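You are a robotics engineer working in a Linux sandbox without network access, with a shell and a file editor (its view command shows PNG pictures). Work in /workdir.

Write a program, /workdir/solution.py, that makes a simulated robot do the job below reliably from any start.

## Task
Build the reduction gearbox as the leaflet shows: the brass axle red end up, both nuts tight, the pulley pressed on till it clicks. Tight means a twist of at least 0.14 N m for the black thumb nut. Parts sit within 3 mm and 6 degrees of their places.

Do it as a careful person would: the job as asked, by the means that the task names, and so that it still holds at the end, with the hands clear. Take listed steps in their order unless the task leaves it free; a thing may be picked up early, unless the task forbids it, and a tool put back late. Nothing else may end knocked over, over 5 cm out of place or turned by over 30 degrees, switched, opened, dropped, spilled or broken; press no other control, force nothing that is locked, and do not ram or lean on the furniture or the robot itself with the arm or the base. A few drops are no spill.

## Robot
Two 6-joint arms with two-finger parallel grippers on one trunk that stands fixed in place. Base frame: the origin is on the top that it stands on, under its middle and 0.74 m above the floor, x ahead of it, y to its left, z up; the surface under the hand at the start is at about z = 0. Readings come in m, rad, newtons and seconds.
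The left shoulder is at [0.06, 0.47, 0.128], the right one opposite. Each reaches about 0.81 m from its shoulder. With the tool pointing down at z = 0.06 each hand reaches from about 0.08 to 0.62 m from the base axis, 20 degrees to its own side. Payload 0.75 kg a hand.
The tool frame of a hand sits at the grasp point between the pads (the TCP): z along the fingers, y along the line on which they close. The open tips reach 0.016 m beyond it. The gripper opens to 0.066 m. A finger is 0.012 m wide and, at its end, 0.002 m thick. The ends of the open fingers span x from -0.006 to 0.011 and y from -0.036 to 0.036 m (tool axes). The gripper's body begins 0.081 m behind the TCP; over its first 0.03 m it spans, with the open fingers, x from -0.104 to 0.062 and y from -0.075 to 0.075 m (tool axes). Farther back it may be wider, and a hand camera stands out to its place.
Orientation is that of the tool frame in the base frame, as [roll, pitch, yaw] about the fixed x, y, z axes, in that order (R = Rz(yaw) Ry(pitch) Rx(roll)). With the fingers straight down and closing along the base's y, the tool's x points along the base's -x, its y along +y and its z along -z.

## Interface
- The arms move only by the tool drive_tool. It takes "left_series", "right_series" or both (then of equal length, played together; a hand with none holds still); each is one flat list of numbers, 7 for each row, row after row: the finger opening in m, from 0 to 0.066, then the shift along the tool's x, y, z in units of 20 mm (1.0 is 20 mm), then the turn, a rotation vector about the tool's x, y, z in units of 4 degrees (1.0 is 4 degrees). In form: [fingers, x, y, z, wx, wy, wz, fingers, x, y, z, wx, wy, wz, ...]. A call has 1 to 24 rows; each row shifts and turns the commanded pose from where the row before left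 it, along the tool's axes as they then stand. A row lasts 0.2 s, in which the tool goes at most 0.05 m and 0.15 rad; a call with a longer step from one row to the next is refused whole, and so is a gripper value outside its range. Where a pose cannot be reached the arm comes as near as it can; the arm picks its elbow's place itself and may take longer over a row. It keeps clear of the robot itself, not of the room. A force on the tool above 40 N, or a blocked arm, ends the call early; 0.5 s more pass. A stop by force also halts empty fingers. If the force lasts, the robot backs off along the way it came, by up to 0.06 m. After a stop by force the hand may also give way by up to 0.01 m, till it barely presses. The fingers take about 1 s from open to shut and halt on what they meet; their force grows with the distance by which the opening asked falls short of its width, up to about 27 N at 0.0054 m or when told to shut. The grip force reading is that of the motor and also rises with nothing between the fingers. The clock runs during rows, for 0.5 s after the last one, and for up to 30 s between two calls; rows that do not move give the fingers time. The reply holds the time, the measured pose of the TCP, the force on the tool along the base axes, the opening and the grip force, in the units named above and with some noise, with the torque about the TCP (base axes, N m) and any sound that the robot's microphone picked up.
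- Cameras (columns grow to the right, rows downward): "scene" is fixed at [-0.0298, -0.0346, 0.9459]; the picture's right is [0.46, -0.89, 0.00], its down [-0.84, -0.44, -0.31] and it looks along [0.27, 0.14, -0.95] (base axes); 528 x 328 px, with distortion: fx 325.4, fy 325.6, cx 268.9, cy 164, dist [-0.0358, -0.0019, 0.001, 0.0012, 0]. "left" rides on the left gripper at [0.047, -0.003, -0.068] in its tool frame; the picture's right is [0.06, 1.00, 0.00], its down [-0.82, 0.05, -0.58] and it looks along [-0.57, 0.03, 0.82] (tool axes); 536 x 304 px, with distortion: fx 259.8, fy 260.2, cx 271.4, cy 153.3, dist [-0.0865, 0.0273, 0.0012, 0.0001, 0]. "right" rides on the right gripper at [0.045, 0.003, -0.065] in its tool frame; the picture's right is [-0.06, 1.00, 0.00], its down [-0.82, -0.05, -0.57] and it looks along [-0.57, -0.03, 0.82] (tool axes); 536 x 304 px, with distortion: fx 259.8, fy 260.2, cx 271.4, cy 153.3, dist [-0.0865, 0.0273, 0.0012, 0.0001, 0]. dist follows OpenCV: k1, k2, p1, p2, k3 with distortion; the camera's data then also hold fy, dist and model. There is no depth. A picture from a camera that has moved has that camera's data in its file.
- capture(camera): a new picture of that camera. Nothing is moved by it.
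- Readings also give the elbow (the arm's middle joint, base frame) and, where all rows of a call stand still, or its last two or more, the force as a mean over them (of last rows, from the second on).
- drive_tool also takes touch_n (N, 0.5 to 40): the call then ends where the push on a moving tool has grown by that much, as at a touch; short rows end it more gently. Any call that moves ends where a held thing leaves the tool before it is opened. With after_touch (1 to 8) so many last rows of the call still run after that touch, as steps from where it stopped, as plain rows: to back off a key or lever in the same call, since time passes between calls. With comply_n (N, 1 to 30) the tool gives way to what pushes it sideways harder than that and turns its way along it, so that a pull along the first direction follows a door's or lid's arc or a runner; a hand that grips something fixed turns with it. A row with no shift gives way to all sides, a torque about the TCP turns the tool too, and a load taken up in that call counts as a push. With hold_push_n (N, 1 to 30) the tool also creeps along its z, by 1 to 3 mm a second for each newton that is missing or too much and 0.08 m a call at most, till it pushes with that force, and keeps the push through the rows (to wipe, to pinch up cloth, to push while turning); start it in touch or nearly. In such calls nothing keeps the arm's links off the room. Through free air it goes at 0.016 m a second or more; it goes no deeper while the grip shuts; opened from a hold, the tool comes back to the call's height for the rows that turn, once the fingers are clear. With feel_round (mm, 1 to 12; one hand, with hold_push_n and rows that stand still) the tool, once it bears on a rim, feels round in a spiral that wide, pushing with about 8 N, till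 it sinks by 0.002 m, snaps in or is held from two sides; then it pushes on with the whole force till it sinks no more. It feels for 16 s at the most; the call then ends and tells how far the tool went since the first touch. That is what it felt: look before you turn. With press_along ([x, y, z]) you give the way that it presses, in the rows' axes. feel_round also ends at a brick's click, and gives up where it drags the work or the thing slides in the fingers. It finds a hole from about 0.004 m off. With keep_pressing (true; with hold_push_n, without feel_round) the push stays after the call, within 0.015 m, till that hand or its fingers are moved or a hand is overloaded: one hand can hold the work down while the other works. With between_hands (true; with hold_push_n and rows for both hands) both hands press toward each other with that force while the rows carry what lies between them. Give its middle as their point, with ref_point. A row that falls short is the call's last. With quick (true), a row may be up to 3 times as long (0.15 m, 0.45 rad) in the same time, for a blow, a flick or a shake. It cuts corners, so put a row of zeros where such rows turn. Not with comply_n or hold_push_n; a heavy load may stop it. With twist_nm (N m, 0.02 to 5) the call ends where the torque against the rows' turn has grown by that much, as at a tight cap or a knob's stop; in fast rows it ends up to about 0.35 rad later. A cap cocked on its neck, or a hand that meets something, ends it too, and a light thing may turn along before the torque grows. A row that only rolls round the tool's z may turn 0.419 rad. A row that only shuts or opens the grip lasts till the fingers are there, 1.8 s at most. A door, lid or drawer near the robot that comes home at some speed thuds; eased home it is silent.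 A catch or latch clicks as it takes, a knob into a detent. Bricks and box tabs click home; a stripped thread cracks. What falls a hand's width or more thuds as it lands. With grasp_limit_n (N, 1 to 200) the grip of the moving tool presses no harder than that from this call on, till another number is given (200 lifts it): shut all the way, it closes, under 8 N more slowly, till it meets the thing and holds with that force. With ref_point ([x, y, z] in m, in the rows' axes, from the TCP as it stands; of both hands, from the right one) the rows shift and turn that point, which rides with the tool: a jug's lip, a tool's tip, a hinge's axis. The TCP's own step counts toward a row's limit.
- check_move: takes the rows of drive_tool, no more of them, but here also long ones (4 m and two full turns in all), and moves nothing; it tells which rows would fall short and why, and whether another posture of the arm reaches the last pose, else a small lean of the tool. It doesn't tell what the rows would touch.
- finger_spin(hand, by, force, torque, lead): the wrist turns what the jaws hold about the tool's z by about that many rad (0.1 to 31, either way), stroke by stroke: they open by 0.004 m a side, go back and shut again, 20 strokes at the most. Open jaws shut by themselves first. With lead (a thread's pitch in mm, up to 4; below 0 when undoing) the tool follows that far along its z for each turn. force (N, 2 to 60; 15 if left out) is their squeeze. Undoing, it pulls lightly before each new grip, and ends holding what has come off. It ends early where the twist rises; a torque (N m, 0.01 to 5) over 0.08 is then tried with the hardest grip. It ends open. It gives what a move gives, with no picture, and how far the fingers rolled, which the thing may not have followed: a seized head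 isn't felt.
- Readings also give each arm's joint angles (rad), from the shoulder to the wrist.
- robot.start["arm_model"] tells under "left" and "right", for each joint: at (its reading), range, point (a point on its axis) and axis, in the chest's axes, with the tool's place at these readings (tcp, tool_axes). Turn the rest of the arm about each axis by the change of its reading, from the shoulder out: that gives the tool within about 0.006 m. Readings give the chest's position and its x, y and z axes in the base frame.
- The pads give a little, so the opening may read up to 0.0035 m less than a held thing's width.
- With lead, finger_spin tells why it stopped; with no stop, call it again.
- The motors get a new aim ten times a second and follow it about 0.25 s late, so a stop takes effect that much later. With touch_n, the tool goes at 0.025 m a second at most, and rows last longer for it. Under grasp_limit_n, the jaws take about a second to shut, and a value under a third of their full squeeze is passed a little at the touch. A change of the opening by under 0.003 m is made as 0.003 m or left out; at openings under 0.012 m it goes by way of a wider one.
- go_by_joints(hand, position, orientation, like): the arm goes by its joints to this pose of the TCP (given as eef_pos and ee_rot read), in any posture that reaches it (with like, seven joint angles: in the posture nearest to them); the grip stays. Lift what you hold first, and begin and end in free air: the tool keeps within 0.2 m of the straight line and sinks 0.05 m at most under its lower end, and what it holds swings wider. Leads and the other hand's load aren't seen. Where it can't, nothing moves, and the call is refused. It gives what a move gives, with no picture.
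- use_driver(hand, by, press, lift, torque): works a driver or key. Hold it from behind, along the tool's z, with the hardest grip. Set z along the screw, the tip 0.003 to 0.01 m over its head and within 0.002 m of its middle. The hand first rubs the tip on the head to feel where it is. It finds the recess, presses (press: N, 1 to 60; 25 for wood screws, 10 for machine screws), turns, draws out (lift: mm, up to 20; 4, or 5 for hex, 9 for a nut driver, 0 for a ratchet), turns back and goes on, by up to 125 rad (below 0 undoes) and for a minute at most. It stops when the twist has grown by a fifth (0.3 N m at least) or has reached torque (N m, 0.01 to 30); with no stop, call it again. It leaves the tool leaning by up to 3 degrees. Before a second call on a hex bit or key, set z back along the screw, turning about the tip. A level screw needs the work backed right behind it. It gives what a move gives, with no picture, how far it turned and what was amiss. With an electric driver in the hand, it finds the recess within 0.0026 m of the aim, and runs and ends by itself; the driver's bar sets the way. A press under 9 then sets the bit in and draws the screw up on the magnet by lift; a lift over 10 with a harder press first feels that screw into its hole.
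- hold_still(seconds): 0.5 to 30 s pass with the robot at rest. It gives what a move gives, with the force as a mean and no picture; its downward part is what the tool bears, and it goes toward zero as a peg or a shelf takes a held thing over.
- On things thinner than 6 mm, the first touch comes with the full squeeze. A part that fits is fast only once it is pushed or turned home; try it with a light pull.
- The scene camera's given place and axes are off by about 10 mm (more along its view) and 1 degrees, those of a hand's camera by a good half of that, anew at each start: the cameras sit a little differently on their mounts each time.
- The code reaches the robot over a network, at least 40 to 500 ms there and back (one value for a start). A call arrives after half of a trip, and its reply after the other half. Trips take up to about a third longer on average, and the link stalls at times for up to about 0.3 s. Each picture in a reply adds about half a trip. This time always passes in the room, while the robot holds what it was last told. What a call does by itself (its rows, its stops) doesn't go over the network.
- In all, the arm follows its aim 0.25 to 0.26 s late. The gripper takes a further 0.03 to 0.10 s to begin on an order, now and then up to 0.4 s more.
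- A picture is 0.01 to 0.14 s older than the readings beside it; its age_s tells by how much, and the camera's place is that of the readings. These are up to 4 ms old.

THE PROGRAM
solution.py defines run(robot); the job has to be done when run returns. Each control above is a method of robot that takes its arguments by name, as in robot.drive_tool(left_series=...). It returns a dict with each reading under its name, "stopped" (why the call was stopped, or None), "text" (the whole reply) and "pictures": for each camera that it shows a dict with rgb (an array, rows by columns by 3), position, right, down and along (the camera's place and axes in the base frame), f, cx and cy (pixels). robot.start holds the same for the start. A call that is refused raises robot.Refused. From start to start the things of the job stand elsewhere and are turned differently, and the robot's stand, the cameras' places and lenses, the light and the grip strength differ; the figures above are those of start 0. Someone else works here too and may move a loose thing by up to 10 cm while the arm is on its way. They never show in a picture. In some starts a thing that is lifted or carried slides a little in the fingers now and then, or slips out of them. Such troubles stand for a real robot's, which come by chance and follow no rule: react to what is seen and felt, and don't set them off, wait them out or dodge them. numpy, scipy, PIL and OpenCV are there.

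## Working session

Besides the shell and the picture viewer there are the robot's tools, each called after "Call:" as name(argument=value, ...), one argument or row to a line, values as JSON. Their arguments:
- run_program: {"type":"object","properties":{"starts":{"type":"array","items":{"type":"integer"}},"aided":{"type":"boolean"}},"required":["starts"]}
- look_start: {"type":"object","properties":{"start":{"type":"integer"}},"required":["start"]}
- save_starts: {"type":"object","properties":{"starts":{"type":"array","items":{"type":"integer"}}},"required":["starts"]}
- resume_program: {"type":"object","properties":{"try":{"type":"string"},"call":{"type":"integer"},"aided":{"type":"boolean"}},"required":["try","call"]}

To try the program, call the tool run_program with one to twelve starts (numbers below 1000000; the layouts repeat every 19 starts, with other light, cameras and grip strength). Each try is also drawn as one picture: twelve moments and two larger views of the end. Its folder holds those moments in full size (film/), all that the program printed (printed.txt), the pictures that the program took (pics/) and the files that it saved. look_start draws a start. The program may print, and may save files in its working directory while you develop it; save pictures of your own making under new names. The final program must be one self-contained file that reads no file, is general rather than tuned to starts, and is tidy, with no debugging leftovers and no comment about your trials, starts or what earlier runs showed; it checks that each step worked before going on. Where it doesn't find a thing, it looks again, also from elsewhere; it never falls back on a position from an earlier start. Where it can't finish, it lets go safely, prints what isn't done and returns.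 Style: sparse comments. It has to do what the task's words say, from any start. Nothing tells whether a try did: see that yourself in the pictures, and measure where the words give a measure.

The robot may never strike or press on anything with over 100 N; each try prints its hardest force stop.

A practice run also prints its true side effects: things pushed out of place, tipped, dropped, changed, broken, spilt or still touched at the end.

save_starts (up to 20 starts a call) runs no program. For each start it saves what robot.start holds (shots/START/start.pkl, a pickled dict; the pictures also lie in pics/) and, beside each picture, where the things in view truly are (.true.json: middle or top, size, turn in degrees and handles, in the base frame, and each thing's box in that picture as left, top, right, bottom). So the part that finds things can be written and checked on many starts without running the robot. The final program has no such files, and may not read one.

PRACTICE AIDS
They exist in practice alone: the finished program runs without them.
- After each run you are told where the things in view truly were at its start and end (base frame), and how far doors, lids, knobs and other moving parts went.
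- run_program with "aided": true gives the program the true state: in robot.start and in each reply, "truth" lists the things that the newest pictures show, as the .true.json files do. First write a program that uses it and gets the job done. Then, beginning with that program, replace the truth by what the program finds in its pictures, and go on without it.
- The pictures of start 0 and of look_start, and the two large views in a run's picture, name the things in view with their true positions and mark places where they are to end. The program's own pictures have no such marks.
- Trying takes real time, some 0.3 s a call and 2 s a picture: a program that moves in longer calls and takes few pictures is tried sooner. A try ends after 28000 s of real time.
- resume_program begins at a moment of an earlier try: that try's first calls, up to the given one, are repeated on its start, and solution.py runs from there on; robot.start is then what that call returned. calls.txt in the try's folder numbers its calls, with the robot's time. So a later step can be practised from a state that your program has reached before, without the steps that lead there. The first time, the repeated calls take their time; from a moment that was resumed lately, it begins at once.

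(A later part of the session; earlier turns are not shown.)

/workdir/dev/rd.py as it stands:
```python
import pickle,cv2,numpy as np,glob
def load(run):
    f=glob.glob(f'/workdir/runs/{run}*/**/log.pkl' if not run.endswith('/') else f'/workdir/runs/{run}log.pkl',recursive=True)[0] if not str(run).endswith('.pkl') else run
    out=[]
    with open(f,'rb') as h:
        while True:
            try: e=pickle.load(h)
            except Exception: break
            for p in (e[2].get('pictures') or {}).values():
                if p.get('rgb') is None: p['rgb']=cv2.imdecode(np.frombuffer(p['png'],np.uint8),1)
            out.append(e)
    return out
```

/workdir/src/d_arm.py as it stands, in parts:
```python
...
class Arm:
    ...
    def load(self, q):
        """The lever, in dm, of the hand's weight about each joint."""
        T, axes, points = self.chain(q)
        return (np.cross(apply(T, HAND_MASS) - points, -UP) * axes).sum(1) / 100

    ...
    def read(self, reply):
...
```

Call:
resume_program(
  try="019_start6",
  call=503,
  aided=true,
)

```text
start 6: the program ran to its end; ended at 959 s after 148 calls; force stops 0; side effects: none; picture: runs/024_start6/film.png
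truly, at the start (base frame, m): gearbox bed middle [0.16, 0.133, 0.041], turned 117.0 degrees; pinion motor middle [0.283, -0.013, 0.018], turned -123.0 degrees; long collar middle [0.305, 0.04, 0.009], turned -62.0 degrees; white nylon gear middle [0.331, 0.097, 0.008], turned 73.0 degrees; yellow nylon gear middle [0.401, 0.218, 0.008], turned 174.0 degrees; green nylon gear middle [0.444, 0.393, 0.007], turned -30.0 degrees; bridge plate middle [0.415, 0.05, 0.015], turned -90.0 degrees; black thumb nut middle [0.27, 0.097, 0.006], turned 92.0 degrees; black thumb nut middle [0.23, -0.023, 0.006], turned 108.0 degrees; output pulley middle [0.47, 0.101, 0.007], turned 11.0 degrees; drive wheel middle [0.365, -0.41, 0.03], turned 90.0 degrees; robot chassis middle [0.31, -0.56, 0.042], turned -90.0 degrees; brass thumb nut middle [0.41, -0.34, 0.008], turned -90.0 degrees; tall spacer middle [0.345, -0.335, 0.014], turned -90.0 degrees; yellow drive motor middle [0.245, -0.415, 0.011], turned -90.0 degrees; brass thumb nut middle [0.41, -0.284, 0.008], turned -90.0 degrees
truly, at the end (base frame, m): gearbox bed middle [0.158, 0.135, 0.041], turned 119.0 degrees; pinion motor middle [0.185, 0.087, 0.024], turned -77.0 degrees; short steel axle middle [0.17, 0.113, 0.049], turned -159.0 degrees; short steel axle middle [0.155, 0.141, 0.049], turned -96.0 degrees; white nylon gear middle [0.171, 0.113, 0.042], turned 43.0 degrees; yellow nylon gear middle [0.155, 0.141, 0.051], turned 115.0 degrees; green nylon gear middle [0.138, 0.171, 0.059], turned -14.0 degrees; bridge plate middle [0.159, 0.135, 0.07], turned 119.0 degrees; black thumb nut middle [0.199, 0.061, 0.079], turned 60.0 degrees; black thumb nut middle [0.23, -0.023, 0.006], turned 108.0 degrees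; output pulley middle [0.138, 0.171, 0.084], turned 131.0 degrees; robot chassis middle [0.31, -0.56, 0.042], turned -90.0 degrees; yellow drive motor middle [0.245, -0.415, 0.011], turned -90.0 degrees; drive wheel middle [0.365, -0.41, 0.03], turned 90.0 degrees; tall spacer middle [0.345, -0.335, 0.014], turned -90.0 degrees; long battery cell middle [0.273, -0.315, 0.012], turned -90.0 degrees
9 0.10 [ 0.2 -0.4  0.1 -0.  -0.1 -0. ] at [156.  134.1   0.2] true [158, 135] foot 0 tilt 0
[627] touch [3.5 0. ] 929.00 [ 4.   1.3 88. ] [-0.7  1.1 -1.6] [-4. -4.  3.] q6 -0.20 aim -0.20 32.70 24.60 
[628]    press 930.50 [ 4.  2. 87.] [ 0.1 -1.2  7.3] [ 4.  3. -4.] q6 -0.20 aim -0.20 32.70 25.00 
[629]   true [('gearbox', [0.158, 0.135, 0.041], 119.0, 0), ('black t', [0.199, 0.061, 0.079], 60.0, 0), ('output ', [0.136, 0.173, 0.095], 131.0, 1)]
[631] touch [0. 0.] 933.70 [ 0.2 -0.3 88. ] [-0.4  0.6 -1.1] [-2.  2.  0.] q6 -0.20 aim -0.20 32.70 24.50 
[632]    press 935.20 [ 1.7 -0.8 83.6] [ 0.2 -0.5  1. ] [ 3. -1.  4.] q6 -0.20 aim -0.20 32.70 24.90 
[633]   true [('gearbox', [0.158, 0.135, 0.041], 119.0, 0), ('black t', [0.199, 0.061, 0.079], 60.0, 0), ('output ', [0.139, 0.172, 0.092], 131.0, 1)]
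[634] press 4 937.00 [ 1.9 -0.9 79.8] [-0.1 -0.4  1. ] [4. 1. 4.] q6 -0.20 aim -0.20 32.70 24.50 
[635] press 4 938.50 [ 0.9 -0.5 77.1] [-0.2 -1.   3.9] [ 2.  0. -3.] q6 -0.20 aim -0.20 32.70 24.70 
[636] press 4 940.00 [ 0.7 -0.2 76.8] [-0.2 -0.3 10.1] [11.  1.  3.] q6 -0.20 aim -0.20 32.70 24.90 
[637] press 8 941.50 [ 0.7 -0.2 76.7] [-0.6  0.3 13.3] [ 7.  5. -2.] q6 -0.20 aim -0.20 32.70 25.40 
[638] press 8 943.00 [ 0.7 -0.2 76.7] [-0.3  0.6 13.8] [ 8.  6. -3.] q6 -0.20 aim -0.20 32.70 25.20 
[639] press 12 944.50 [ 0.5 -0.1 76.6] [-0.5 -0.3 15.2] [17.  8. -2.] q6 -0.20 aim -0.20 32.70 25.20 
[640] press 16 946.00 [ 0.6  0.  75.9] [-0.7  1.1 17.6] [ 8. 11.  0.] q6 -0.20 aim -0.20 32.70 25.00 ['heard: snap']
[641] press 20 947.50 [ 0.4  0.1 75.8] [-0.5  0.8 22.8] [27. 13. -5.] q6 -0.20 aim -0.20 32.70 24.90 
[642] press 24 949.00 [ 0.4  0.2 75.7] [-0.5  1.4 24.4] [16.  4.  0.] q6 -0.20 aim -0.20 32.70 25.00 
[643] press 28 950.50 [ 0.3  0.3 75.5] [-0.3  0.7 26.4] [23.  9. -4.] q6 -0.20 aim -0.20 32.70 25.10 
[644] press 28 952.00 [ 0.3  0.4 75.3] [-0.4  1.  27.1] [27.  5.  2.] q6 -0.20 aim -0.20 32.70 25.20 
[645] held 32.70 0.93 0.74 moved [ 0.5 -0.1 -0.2] up [8. 0.] est [135.4 170.1  75.8] true [138, 170] foot 76 tilt 2
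[646]   true [('gearbox', [0.158, 0.135, 0.041], 119.0, 0), ('black t', [0.199, 0.061, 0.079], 60.0, 0), ('output ', [0.138, 0.17, 0.084], 131.0, 2)]
[650] bed 0.83 0.14 [ 0.7 -0.   0.2  0.1  0.1  0. ] at [155.7 134.7   0.4] true [158, 135] foot 0 tilt 0
[650] truth [138, 171] foot 77 tilt 1
[651]   true [('gearbox', [0.158, 0.135, 0.041], 119.0, 0), ('black t', [0.199, 0.061, 0.079], 60.0, 0), ('output ', [0.138, 0.171, 0.084], 131.0, 1)]
```

```bash
cd /workdir && cut -c1-260 runs/024_start6/printed.txt | grep -v settled | sed "s/; the commanded pose is now the measured one//; s/('gearbox', //" | head -64
```

```text
[504]   true [[0.159, 0.132, 0.041], 118.0, 0), ('black t', [0.199, 0.058, 0.085], 73.0, 0)]
[505] rolled 3.1 724.10 [-0.  -2.7 77.4] [-0.9  2.8  6. ] [11. -4.  8.] q6 2.89 aim 2.90 21.10 25.10 
[506] pull 725.40 [ 0.  -2.9 77.4] [ 1.8 -2.5 -4.7] [ 1. -8.  0.] q6 2.90 aim 2.89 21.10 24.80 
[507] unpull 726.70 [ 0.1 -2.9 77.4] [-0.5 -1.   2.2] [12.  0.  1.] q6 2.90 aim 2.89 21.10 25.10 
[514] rolled 8.8 740.80 [-0.5 -2.8 77.7] [ 0.5 -1.8 -0.5] [-10.  -3.   8.] q6 2.89 aim 2.89 21.30 6.70 
[520] rolled 14.6 754.40 [-0.1 -2.7 77.1] [ 0.2  1.2 -0.7] [-1. -5.  5.] q6 2.89 aim 2.89 21.30 7.10 
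[524] rolled 20.4 766.60 [-1.2 -2.9 77.2] [ 1.2 -1.  -0.2] [1. 0. 6.] q6 2.88 aim 2.89 21.50 7.30 
[529] rolled 26.1 778.80 [-0.4 -2.6 76.3] [ 1.3  1.2 -0.1] [ 1. -3.  7.] q6 2.89 aim 2.90 21.30 7.30 
[535] rolled 31.9 793.10 [-1.6 -2.7 75. ] [ 0.7 -2.9  0. ] [-5. -1.  6.] q6 2.88 aim 2.89 21.30 6.80 
[539] rolled 37.7 804.50 [-1.7 -2.7 74.6] [ 0.5 -1.2 -0.8] [-6. -3.  8.] q6 2.88 aim 2.89 21.50 6.90 
[544] rolled 38.8 814.30 [-1.1 -1.1 71.9] [-0.2 -1.1 -0.1] [ 0. -6. -9.] q6 -1.72 aim -1.72 21.70 8.30 ['stopped in row 5 (left hand): the torque grew by the amount asked']
[546] back 816.70 [-1.3 -2.4 71.7] [-0.1 -1.   0.9] [ 6. -1. -2.] q6 -2.80 aim -2.79 31.40 0.00 
[547]   true [[0.159, 0.132, 0.041], 118.0, 0), ('black t', [0.199, 0.058, 0.079], 70.0, 0)]
[549] twist 0.1 0.02 turned 0.01 819.40 [-1.2 -2.4 71.6] [-0.2  0.4 -0.4] [-10.  12. -15.] q6 -2.79 aim -2.79 20.50 24.80 ['stopped in row 3 (left hand): the torque grew by the amount asked']
[550]   true [[0.159, 0.132, 0.041], 118.0, 0), ('black t', [0.199, 0.058, 0.079], 70.0, 0)]
[554] twist 0.14 0.02 turned 0.04 824.40 [-1.2 -2.  71.8] [ 0.8 -0.1 -0.7] [ -7.  10. -18.] q6 -2.76 aim -2.76 20.50 25.10 ['stopped in row 4 (left hand): the torque grew by the amount asked']
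[555]   true [[0.159, 0.132, 0.041], 118.0, 0), ('black t', [0.199, 0.058, 0.079], 70.0, 0)]
[559] twist 0.17 0.02 turned 0.15 831.60 [-1.4 -2.2 71.9] [ 0.1 -0.7 -0.4] [ -4.   1. -17.] q6 -2.66 aim -2.66 20.50 25.30 ['stopped in row 10 (left hand): the torque grew by the amount asked']
[560]   true [[0.159, 0.132, 0.041], 118.0, 0), ('black t', [0.199, 0.058, 0.079], 69.0, 0)]
[564] twist 0.2 0.02 turned 0.21 839.70 [-1.5 -2.1 72.2] [ 0.4  0.6 -0.6] [-14.   1.  -6.] q6 -2.59 aim -2.59 20.50 25.80 ['stopped in row 13 (left hand): the torque grew by the amount asked']
[565]   true [[0.159, 0.132, 0.041], 118.0, 0), ('black t', [0.199, 0.058, 0.079], 66.0, 0)]
[569] twist 0.24 0.02 turned 0.32 849.50 [-1.8 -1.5 72. ] [ 0.  -1.1 -0.1] [  0.  10. -16.] q6 -2.48 aim -2.48 20.70 25.10 ['stopped in row 19 (left hand): the torque grew by the amount asked']
[570]   true [[0.159, 0.132, 0.041], 118.0, 0), ('black t', [0.198, 0.058, 0.079], 62.0, 0)]
[574] twist 0.2 0.06 turned 0.05 854.20 [-1.9 -1.6 72.4] [ 1.2 -0.6  2.5] [  8.  12. -23.] q6 -2.76 aim -2.76 20.50 24.90 ['stopped in row 3 (left hand): the torque grew by the amount asked']
[575]   true [[0.159, 0.132, 0.041], 118.0, 0), ('black t', [0.198, 0.058, 0.079], 62.0, 0)]
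[579] twist 0.24 0.06 turned 0.38 861.10 [-2.3 -1.  72.5] [-0.2  1.2  0.3] [ -6.  -7. -15.] q6 -2.42 aim -2.42 20.70 25.50 ['stopped in row 8 (left hand): the torque grew by the amount asked']
[580]   true [[0.159, 0.132, 0.041], 118.0, 0), ('black t', [0.198, 0.058, 0.079], 61.0, 0)]
[584] twist 0.24 0.2 turned 0.31 866.00 [-5.3  2.1 72.4] [ 0.8 -2.7 -0.2] [  0.   4. -15.] q6 -2.49 aim -2.49 19.90 24.40 ['stopped in row 3 (left hand): the torque grew by the amount asked']
[585]   true [[0.159, 0.132, 0.041], 118.0, 0), ('black t', [0.198, 0.058, 0.079], 59.0, 0)]
[589] twist 0.3 0.2 turned 0.99 872.60 [-4.6 15.1 73.1] [ 0.7 -1.8  0.3] [ 6.  1. -1.] q6 -1.81 aim -1.81 0.00 19.70 ['stopped in row 6 (left hand): the held thing left the tool']
[590]   true [[0.159, 0.132, 0.041], 119.0, 0), ('black t', [0.2, 0.059, 0.079], 59.0, 0)]
[593] spin 0.2 878.00 [-8.5 11.3 75. ] [ 0.2 -0.   0.7] [-5. -3. -1.] q6 -2.80 aim -2.80 0.00 19.30 ['fingers rolled: 0.0', 'strokes: 0', 'stopped: the jaws are shut, and hold nothing']
[594]   true [[0.158, 0.135, 0.041], 119.0, 0), ('black t', [0.199, 0.061, 0.079], 60.0, 0)]
[595] spin 0.25 880.60 [-8.2 11.4 74.7] [-0.1  0.3  0.4] [-3. -2.  2.] q6 -2.80 aim -2.80 0.00 20.30 ['fingers rolled: 0.0', 'strokes: 0', 'stopped: the jaws are shut, and hold nothing']
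[596]   true [[0.158, 0.135, 0.041], 119.0, 0), ('black t', [0.199, 0.061, 0.079], 60.0, 0)]
[597] spin 0.35 883.00 [-8.  11.5 74.5] [-0.2  0.4  0.2] [-4. -5.  1.] q6 -2.80 aim -2.80 0.00 19.80 ['fingers rolled: 0.0', 'strokes: 0', 'stopped: the jaws are shut, and hold nothing']
[598]   true [[0.158, 0.135, 0.041], 119.0, 0), ('black t', [0.199, 0.061, 0.079], 60.0, 0)]
[602] bed 0.56 0.26 [ 1.9 -0.7  0.4 -0.6  0.   0.9] at [156.5 135.    1.6] true [158, 135] foot 0 tilt 0
[602] truth [199, 61] foot 73 tilt 0
[606] sees pulley 0.96 1.00 [-0.8 -0.1 -0.9  0.1  0.   0.6] in tool [  3.8  -3.4 132.4]
[610] sees pulley 0.87 1.00 [ 0.2 -0.5 -0.2  0.   0.3  0.7] in tool [-1.3 -2.2 41.9]
[612] sees pulley 0.84 1.00 [-0.2  0.3 -0.2  0.1  0.3 -0.2] in tool [ 2.5 -1.2 26.5]
[615] sees pulley 0.83 1.00 [-0.1 -0.3 -0.1  0.   0.4  0.2] in tool [ 1.9 -0.9 21.7]
[616] shut 32.70 25.60 [-0.3  0.3  1.1]
[618] held 32.70 0.84 0.79 moved [ 0.2 -0.   0.1] up [10.6  0. ] est [465.1  99.9  28. ] true [469, 101] foot 28 tilt 0
[621] held 32.70 0.92 0.76 moved [ 0.3 -0.   0.1] up [ 8.9 -0.1] est [135.2 171.4 132.3] true [138, 171] foot 132 tilt 3
[621] bed 0.84 0.13 [-0.9  0.7 -0.4  0.1 -0.2  0.5] at [156.3 133.9  -0.4] true [158, 135] foot 0 tilt 0
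[623] held 32.70 0.92 0.74 moved [ 0.3 -0.   0. ] up [ 9.  -0.2] est [137.  168.8 100.8] true [140, 169] foot 101 tilt 1
[623] bed 0.90 0.10 [ 0.   0.5  0.4  0.1 -0.   0. ] at [155.8 133.7   0. ] true [158, 135] foot 0 tilt 0
[625] held 32.70 0.92 0.74 moved [ 0.4 -0.1  0. ] up [ 8.8 -0. ] est [136.7 169.8  94. ] true [139, 170] foot 94 tilt 1
[625] bed 0.89 0.10 [ 0.2 -0.4  0.1 -0.  -0.1 -0. ] at [156.  134.1   0.2] true [158, 135] foot 0 tilt 0
[627] touch [3.5 0. ] 929.00 [ 4.   1.3 88. ] [-0.7  1.1 -1.6] [-4. -4.  3.] q6 -0.20 aim -0.20 32.70 24.60 
[628]    press 930.50 [ 4.  2. 87.] [ 0.1 -1.2  7.3] [ 4.  3. -4.] q6 -0.20 aim -0.20 32.70 25.00 
[629]   true [[0.158, 0.135, 0.041], 119.0, 0), ('black t', [0.199, 0.061, 0.079], 60.0, 0), ('output ', [0.136, 0.173, 0.095], 131.0, 1)]
[631] touch [0. 0.] 933.70 [ 0.2 -0.3 88. ] [-0.4  0.6 -1.1] [-2.  2.  0.] q6 -0.20 aim -0.20 32.70 24.50 
[632]    press 935.20 [ 1.7 -0.8 83.6] [ 0.2 -0.5  1. ] [ 3. -1.  4.] q6 -0.20 aim -0.20 32.70 24.90 
[633]   true [[0.158, 0.135, 0.041], 119.0, 0), ('black t', [0.199, 0.061, 0.079], 60.0, 0), ('output ', [0.139, 0.172, 0.092], 131.0, 1)]
[634] press 4 937.00 [ 1.9 -0.9 79.8] [-0.1 -0.4  1. ] [4. 1. 4.] q6 -0.20 aim -0.20 32.70 24.50 
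[635] press 4 938.50 [ 0.9 -0.5 77.1] [-0.2 -1.   3.9] [ 2.  0. -3.] q6 -0.20 aim -0.20 32.70 24.70 
[636] press 4 940.00 [ 0.7 -0.2 76.8] [-0.2 -0.3 10.1] [11.  1.  3.] q6 -0.20 aim -0.20 32.70 24.90 
[637] press 8 941.50 [ 0.7 -0.2 76.7] [-0.6  0.3 13.3] [ 7.  5. -2.] q6 -0.20 aim -0.20 32.70 25.40 
[638] press 8 943.00 [ 0.7 -0.2 76.7] [-0.3  0.6 13.8] [ 8.  6. -3.] q6 -0.20 aim -0.20 32.70 25.20 
[639] press 12 944.50 [ 0.5 -0.1 76.6] [-0.5 -0.3 15.2] [17.  8. -2.] q6 -0.20 aim -0.20 32.70 25.20 
[640] press 16 946.00 [ 0.6  0.  75.9] [-0.7  1.1 17.6] [ 8. 11.  0.] q6 -0.20 aim -0.20 32.70 25.00 ['heard: snap']
```

```bash
cd /workdir && cat > /tmp/q.py <<'E'
exec(open('/workdir/dev/env.py').read())
L=load('024_start6/')
for name,k,r,dt in L:
    if 'heard' in r['text'] or 'left the tool' in r['text']: print(name,{a:b for a,b in r.items() if not a.startswith(('left','right','chest','text','truth','pictures'))})
E
python /tmp/q.py; cat dev/sheet.py
```

```text
drive_tool {'stopped': 'stopped in row 6 (left hand): the held thing left the tool; the commanded pose is now the measured one', 'clock': 872.6, 'stopped in row 6 (left hand)': 'the held thing left the tool; the commanded pose is now the measured one'}
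drive_tool {'stopped': None, 'clock': 946.0, 'heard': 'snap'}
import sys; sys.path.insert(0,'/workdir/dev')
from rd import *
def pics(L):
    tag=None;out=[]
    for i,(n,k,r,dt) in enumerate(L):
        if n=='note': tag=k.get('tag',tag)
        elif n=='capture':
            for c,p in r['pictures'].items(): out.append((i,tag,c,p,last))
        else: last=r
    return out
def sheet(ims,cols,out='/tmp/a.png',sc=1,labels=None):
    o=[]
    for j,im in enumerate(ims):
        im=np.ascontiguousarray(im[:,:,::-1])
        if sc!=1: im=cv2.resize(im,None,fx=sc,fy=sc,interpolation=cv2.INTER_CUBIC if sc>1 else cv2.INTER_AREA)
        if labels: cv2.putText(im,str(labels[j]),(3,12),0,0.45,(255,0,255),1)
        o.append(im)
    H=max(i.shape[0] for i in o);W=max(i.shape[1] for i in o)
    o=[cv2.copyMakeBorder(i,0,H-i.shape[0],0,W-i.shape[1],0) for i in o]
    while len(o)%cols:o.append(o[0]*0)
    cv2.imwrite(out,np.vstack([np.hstack(o[i:i+cols]) for i in range(0,len(o),cols)]))
```

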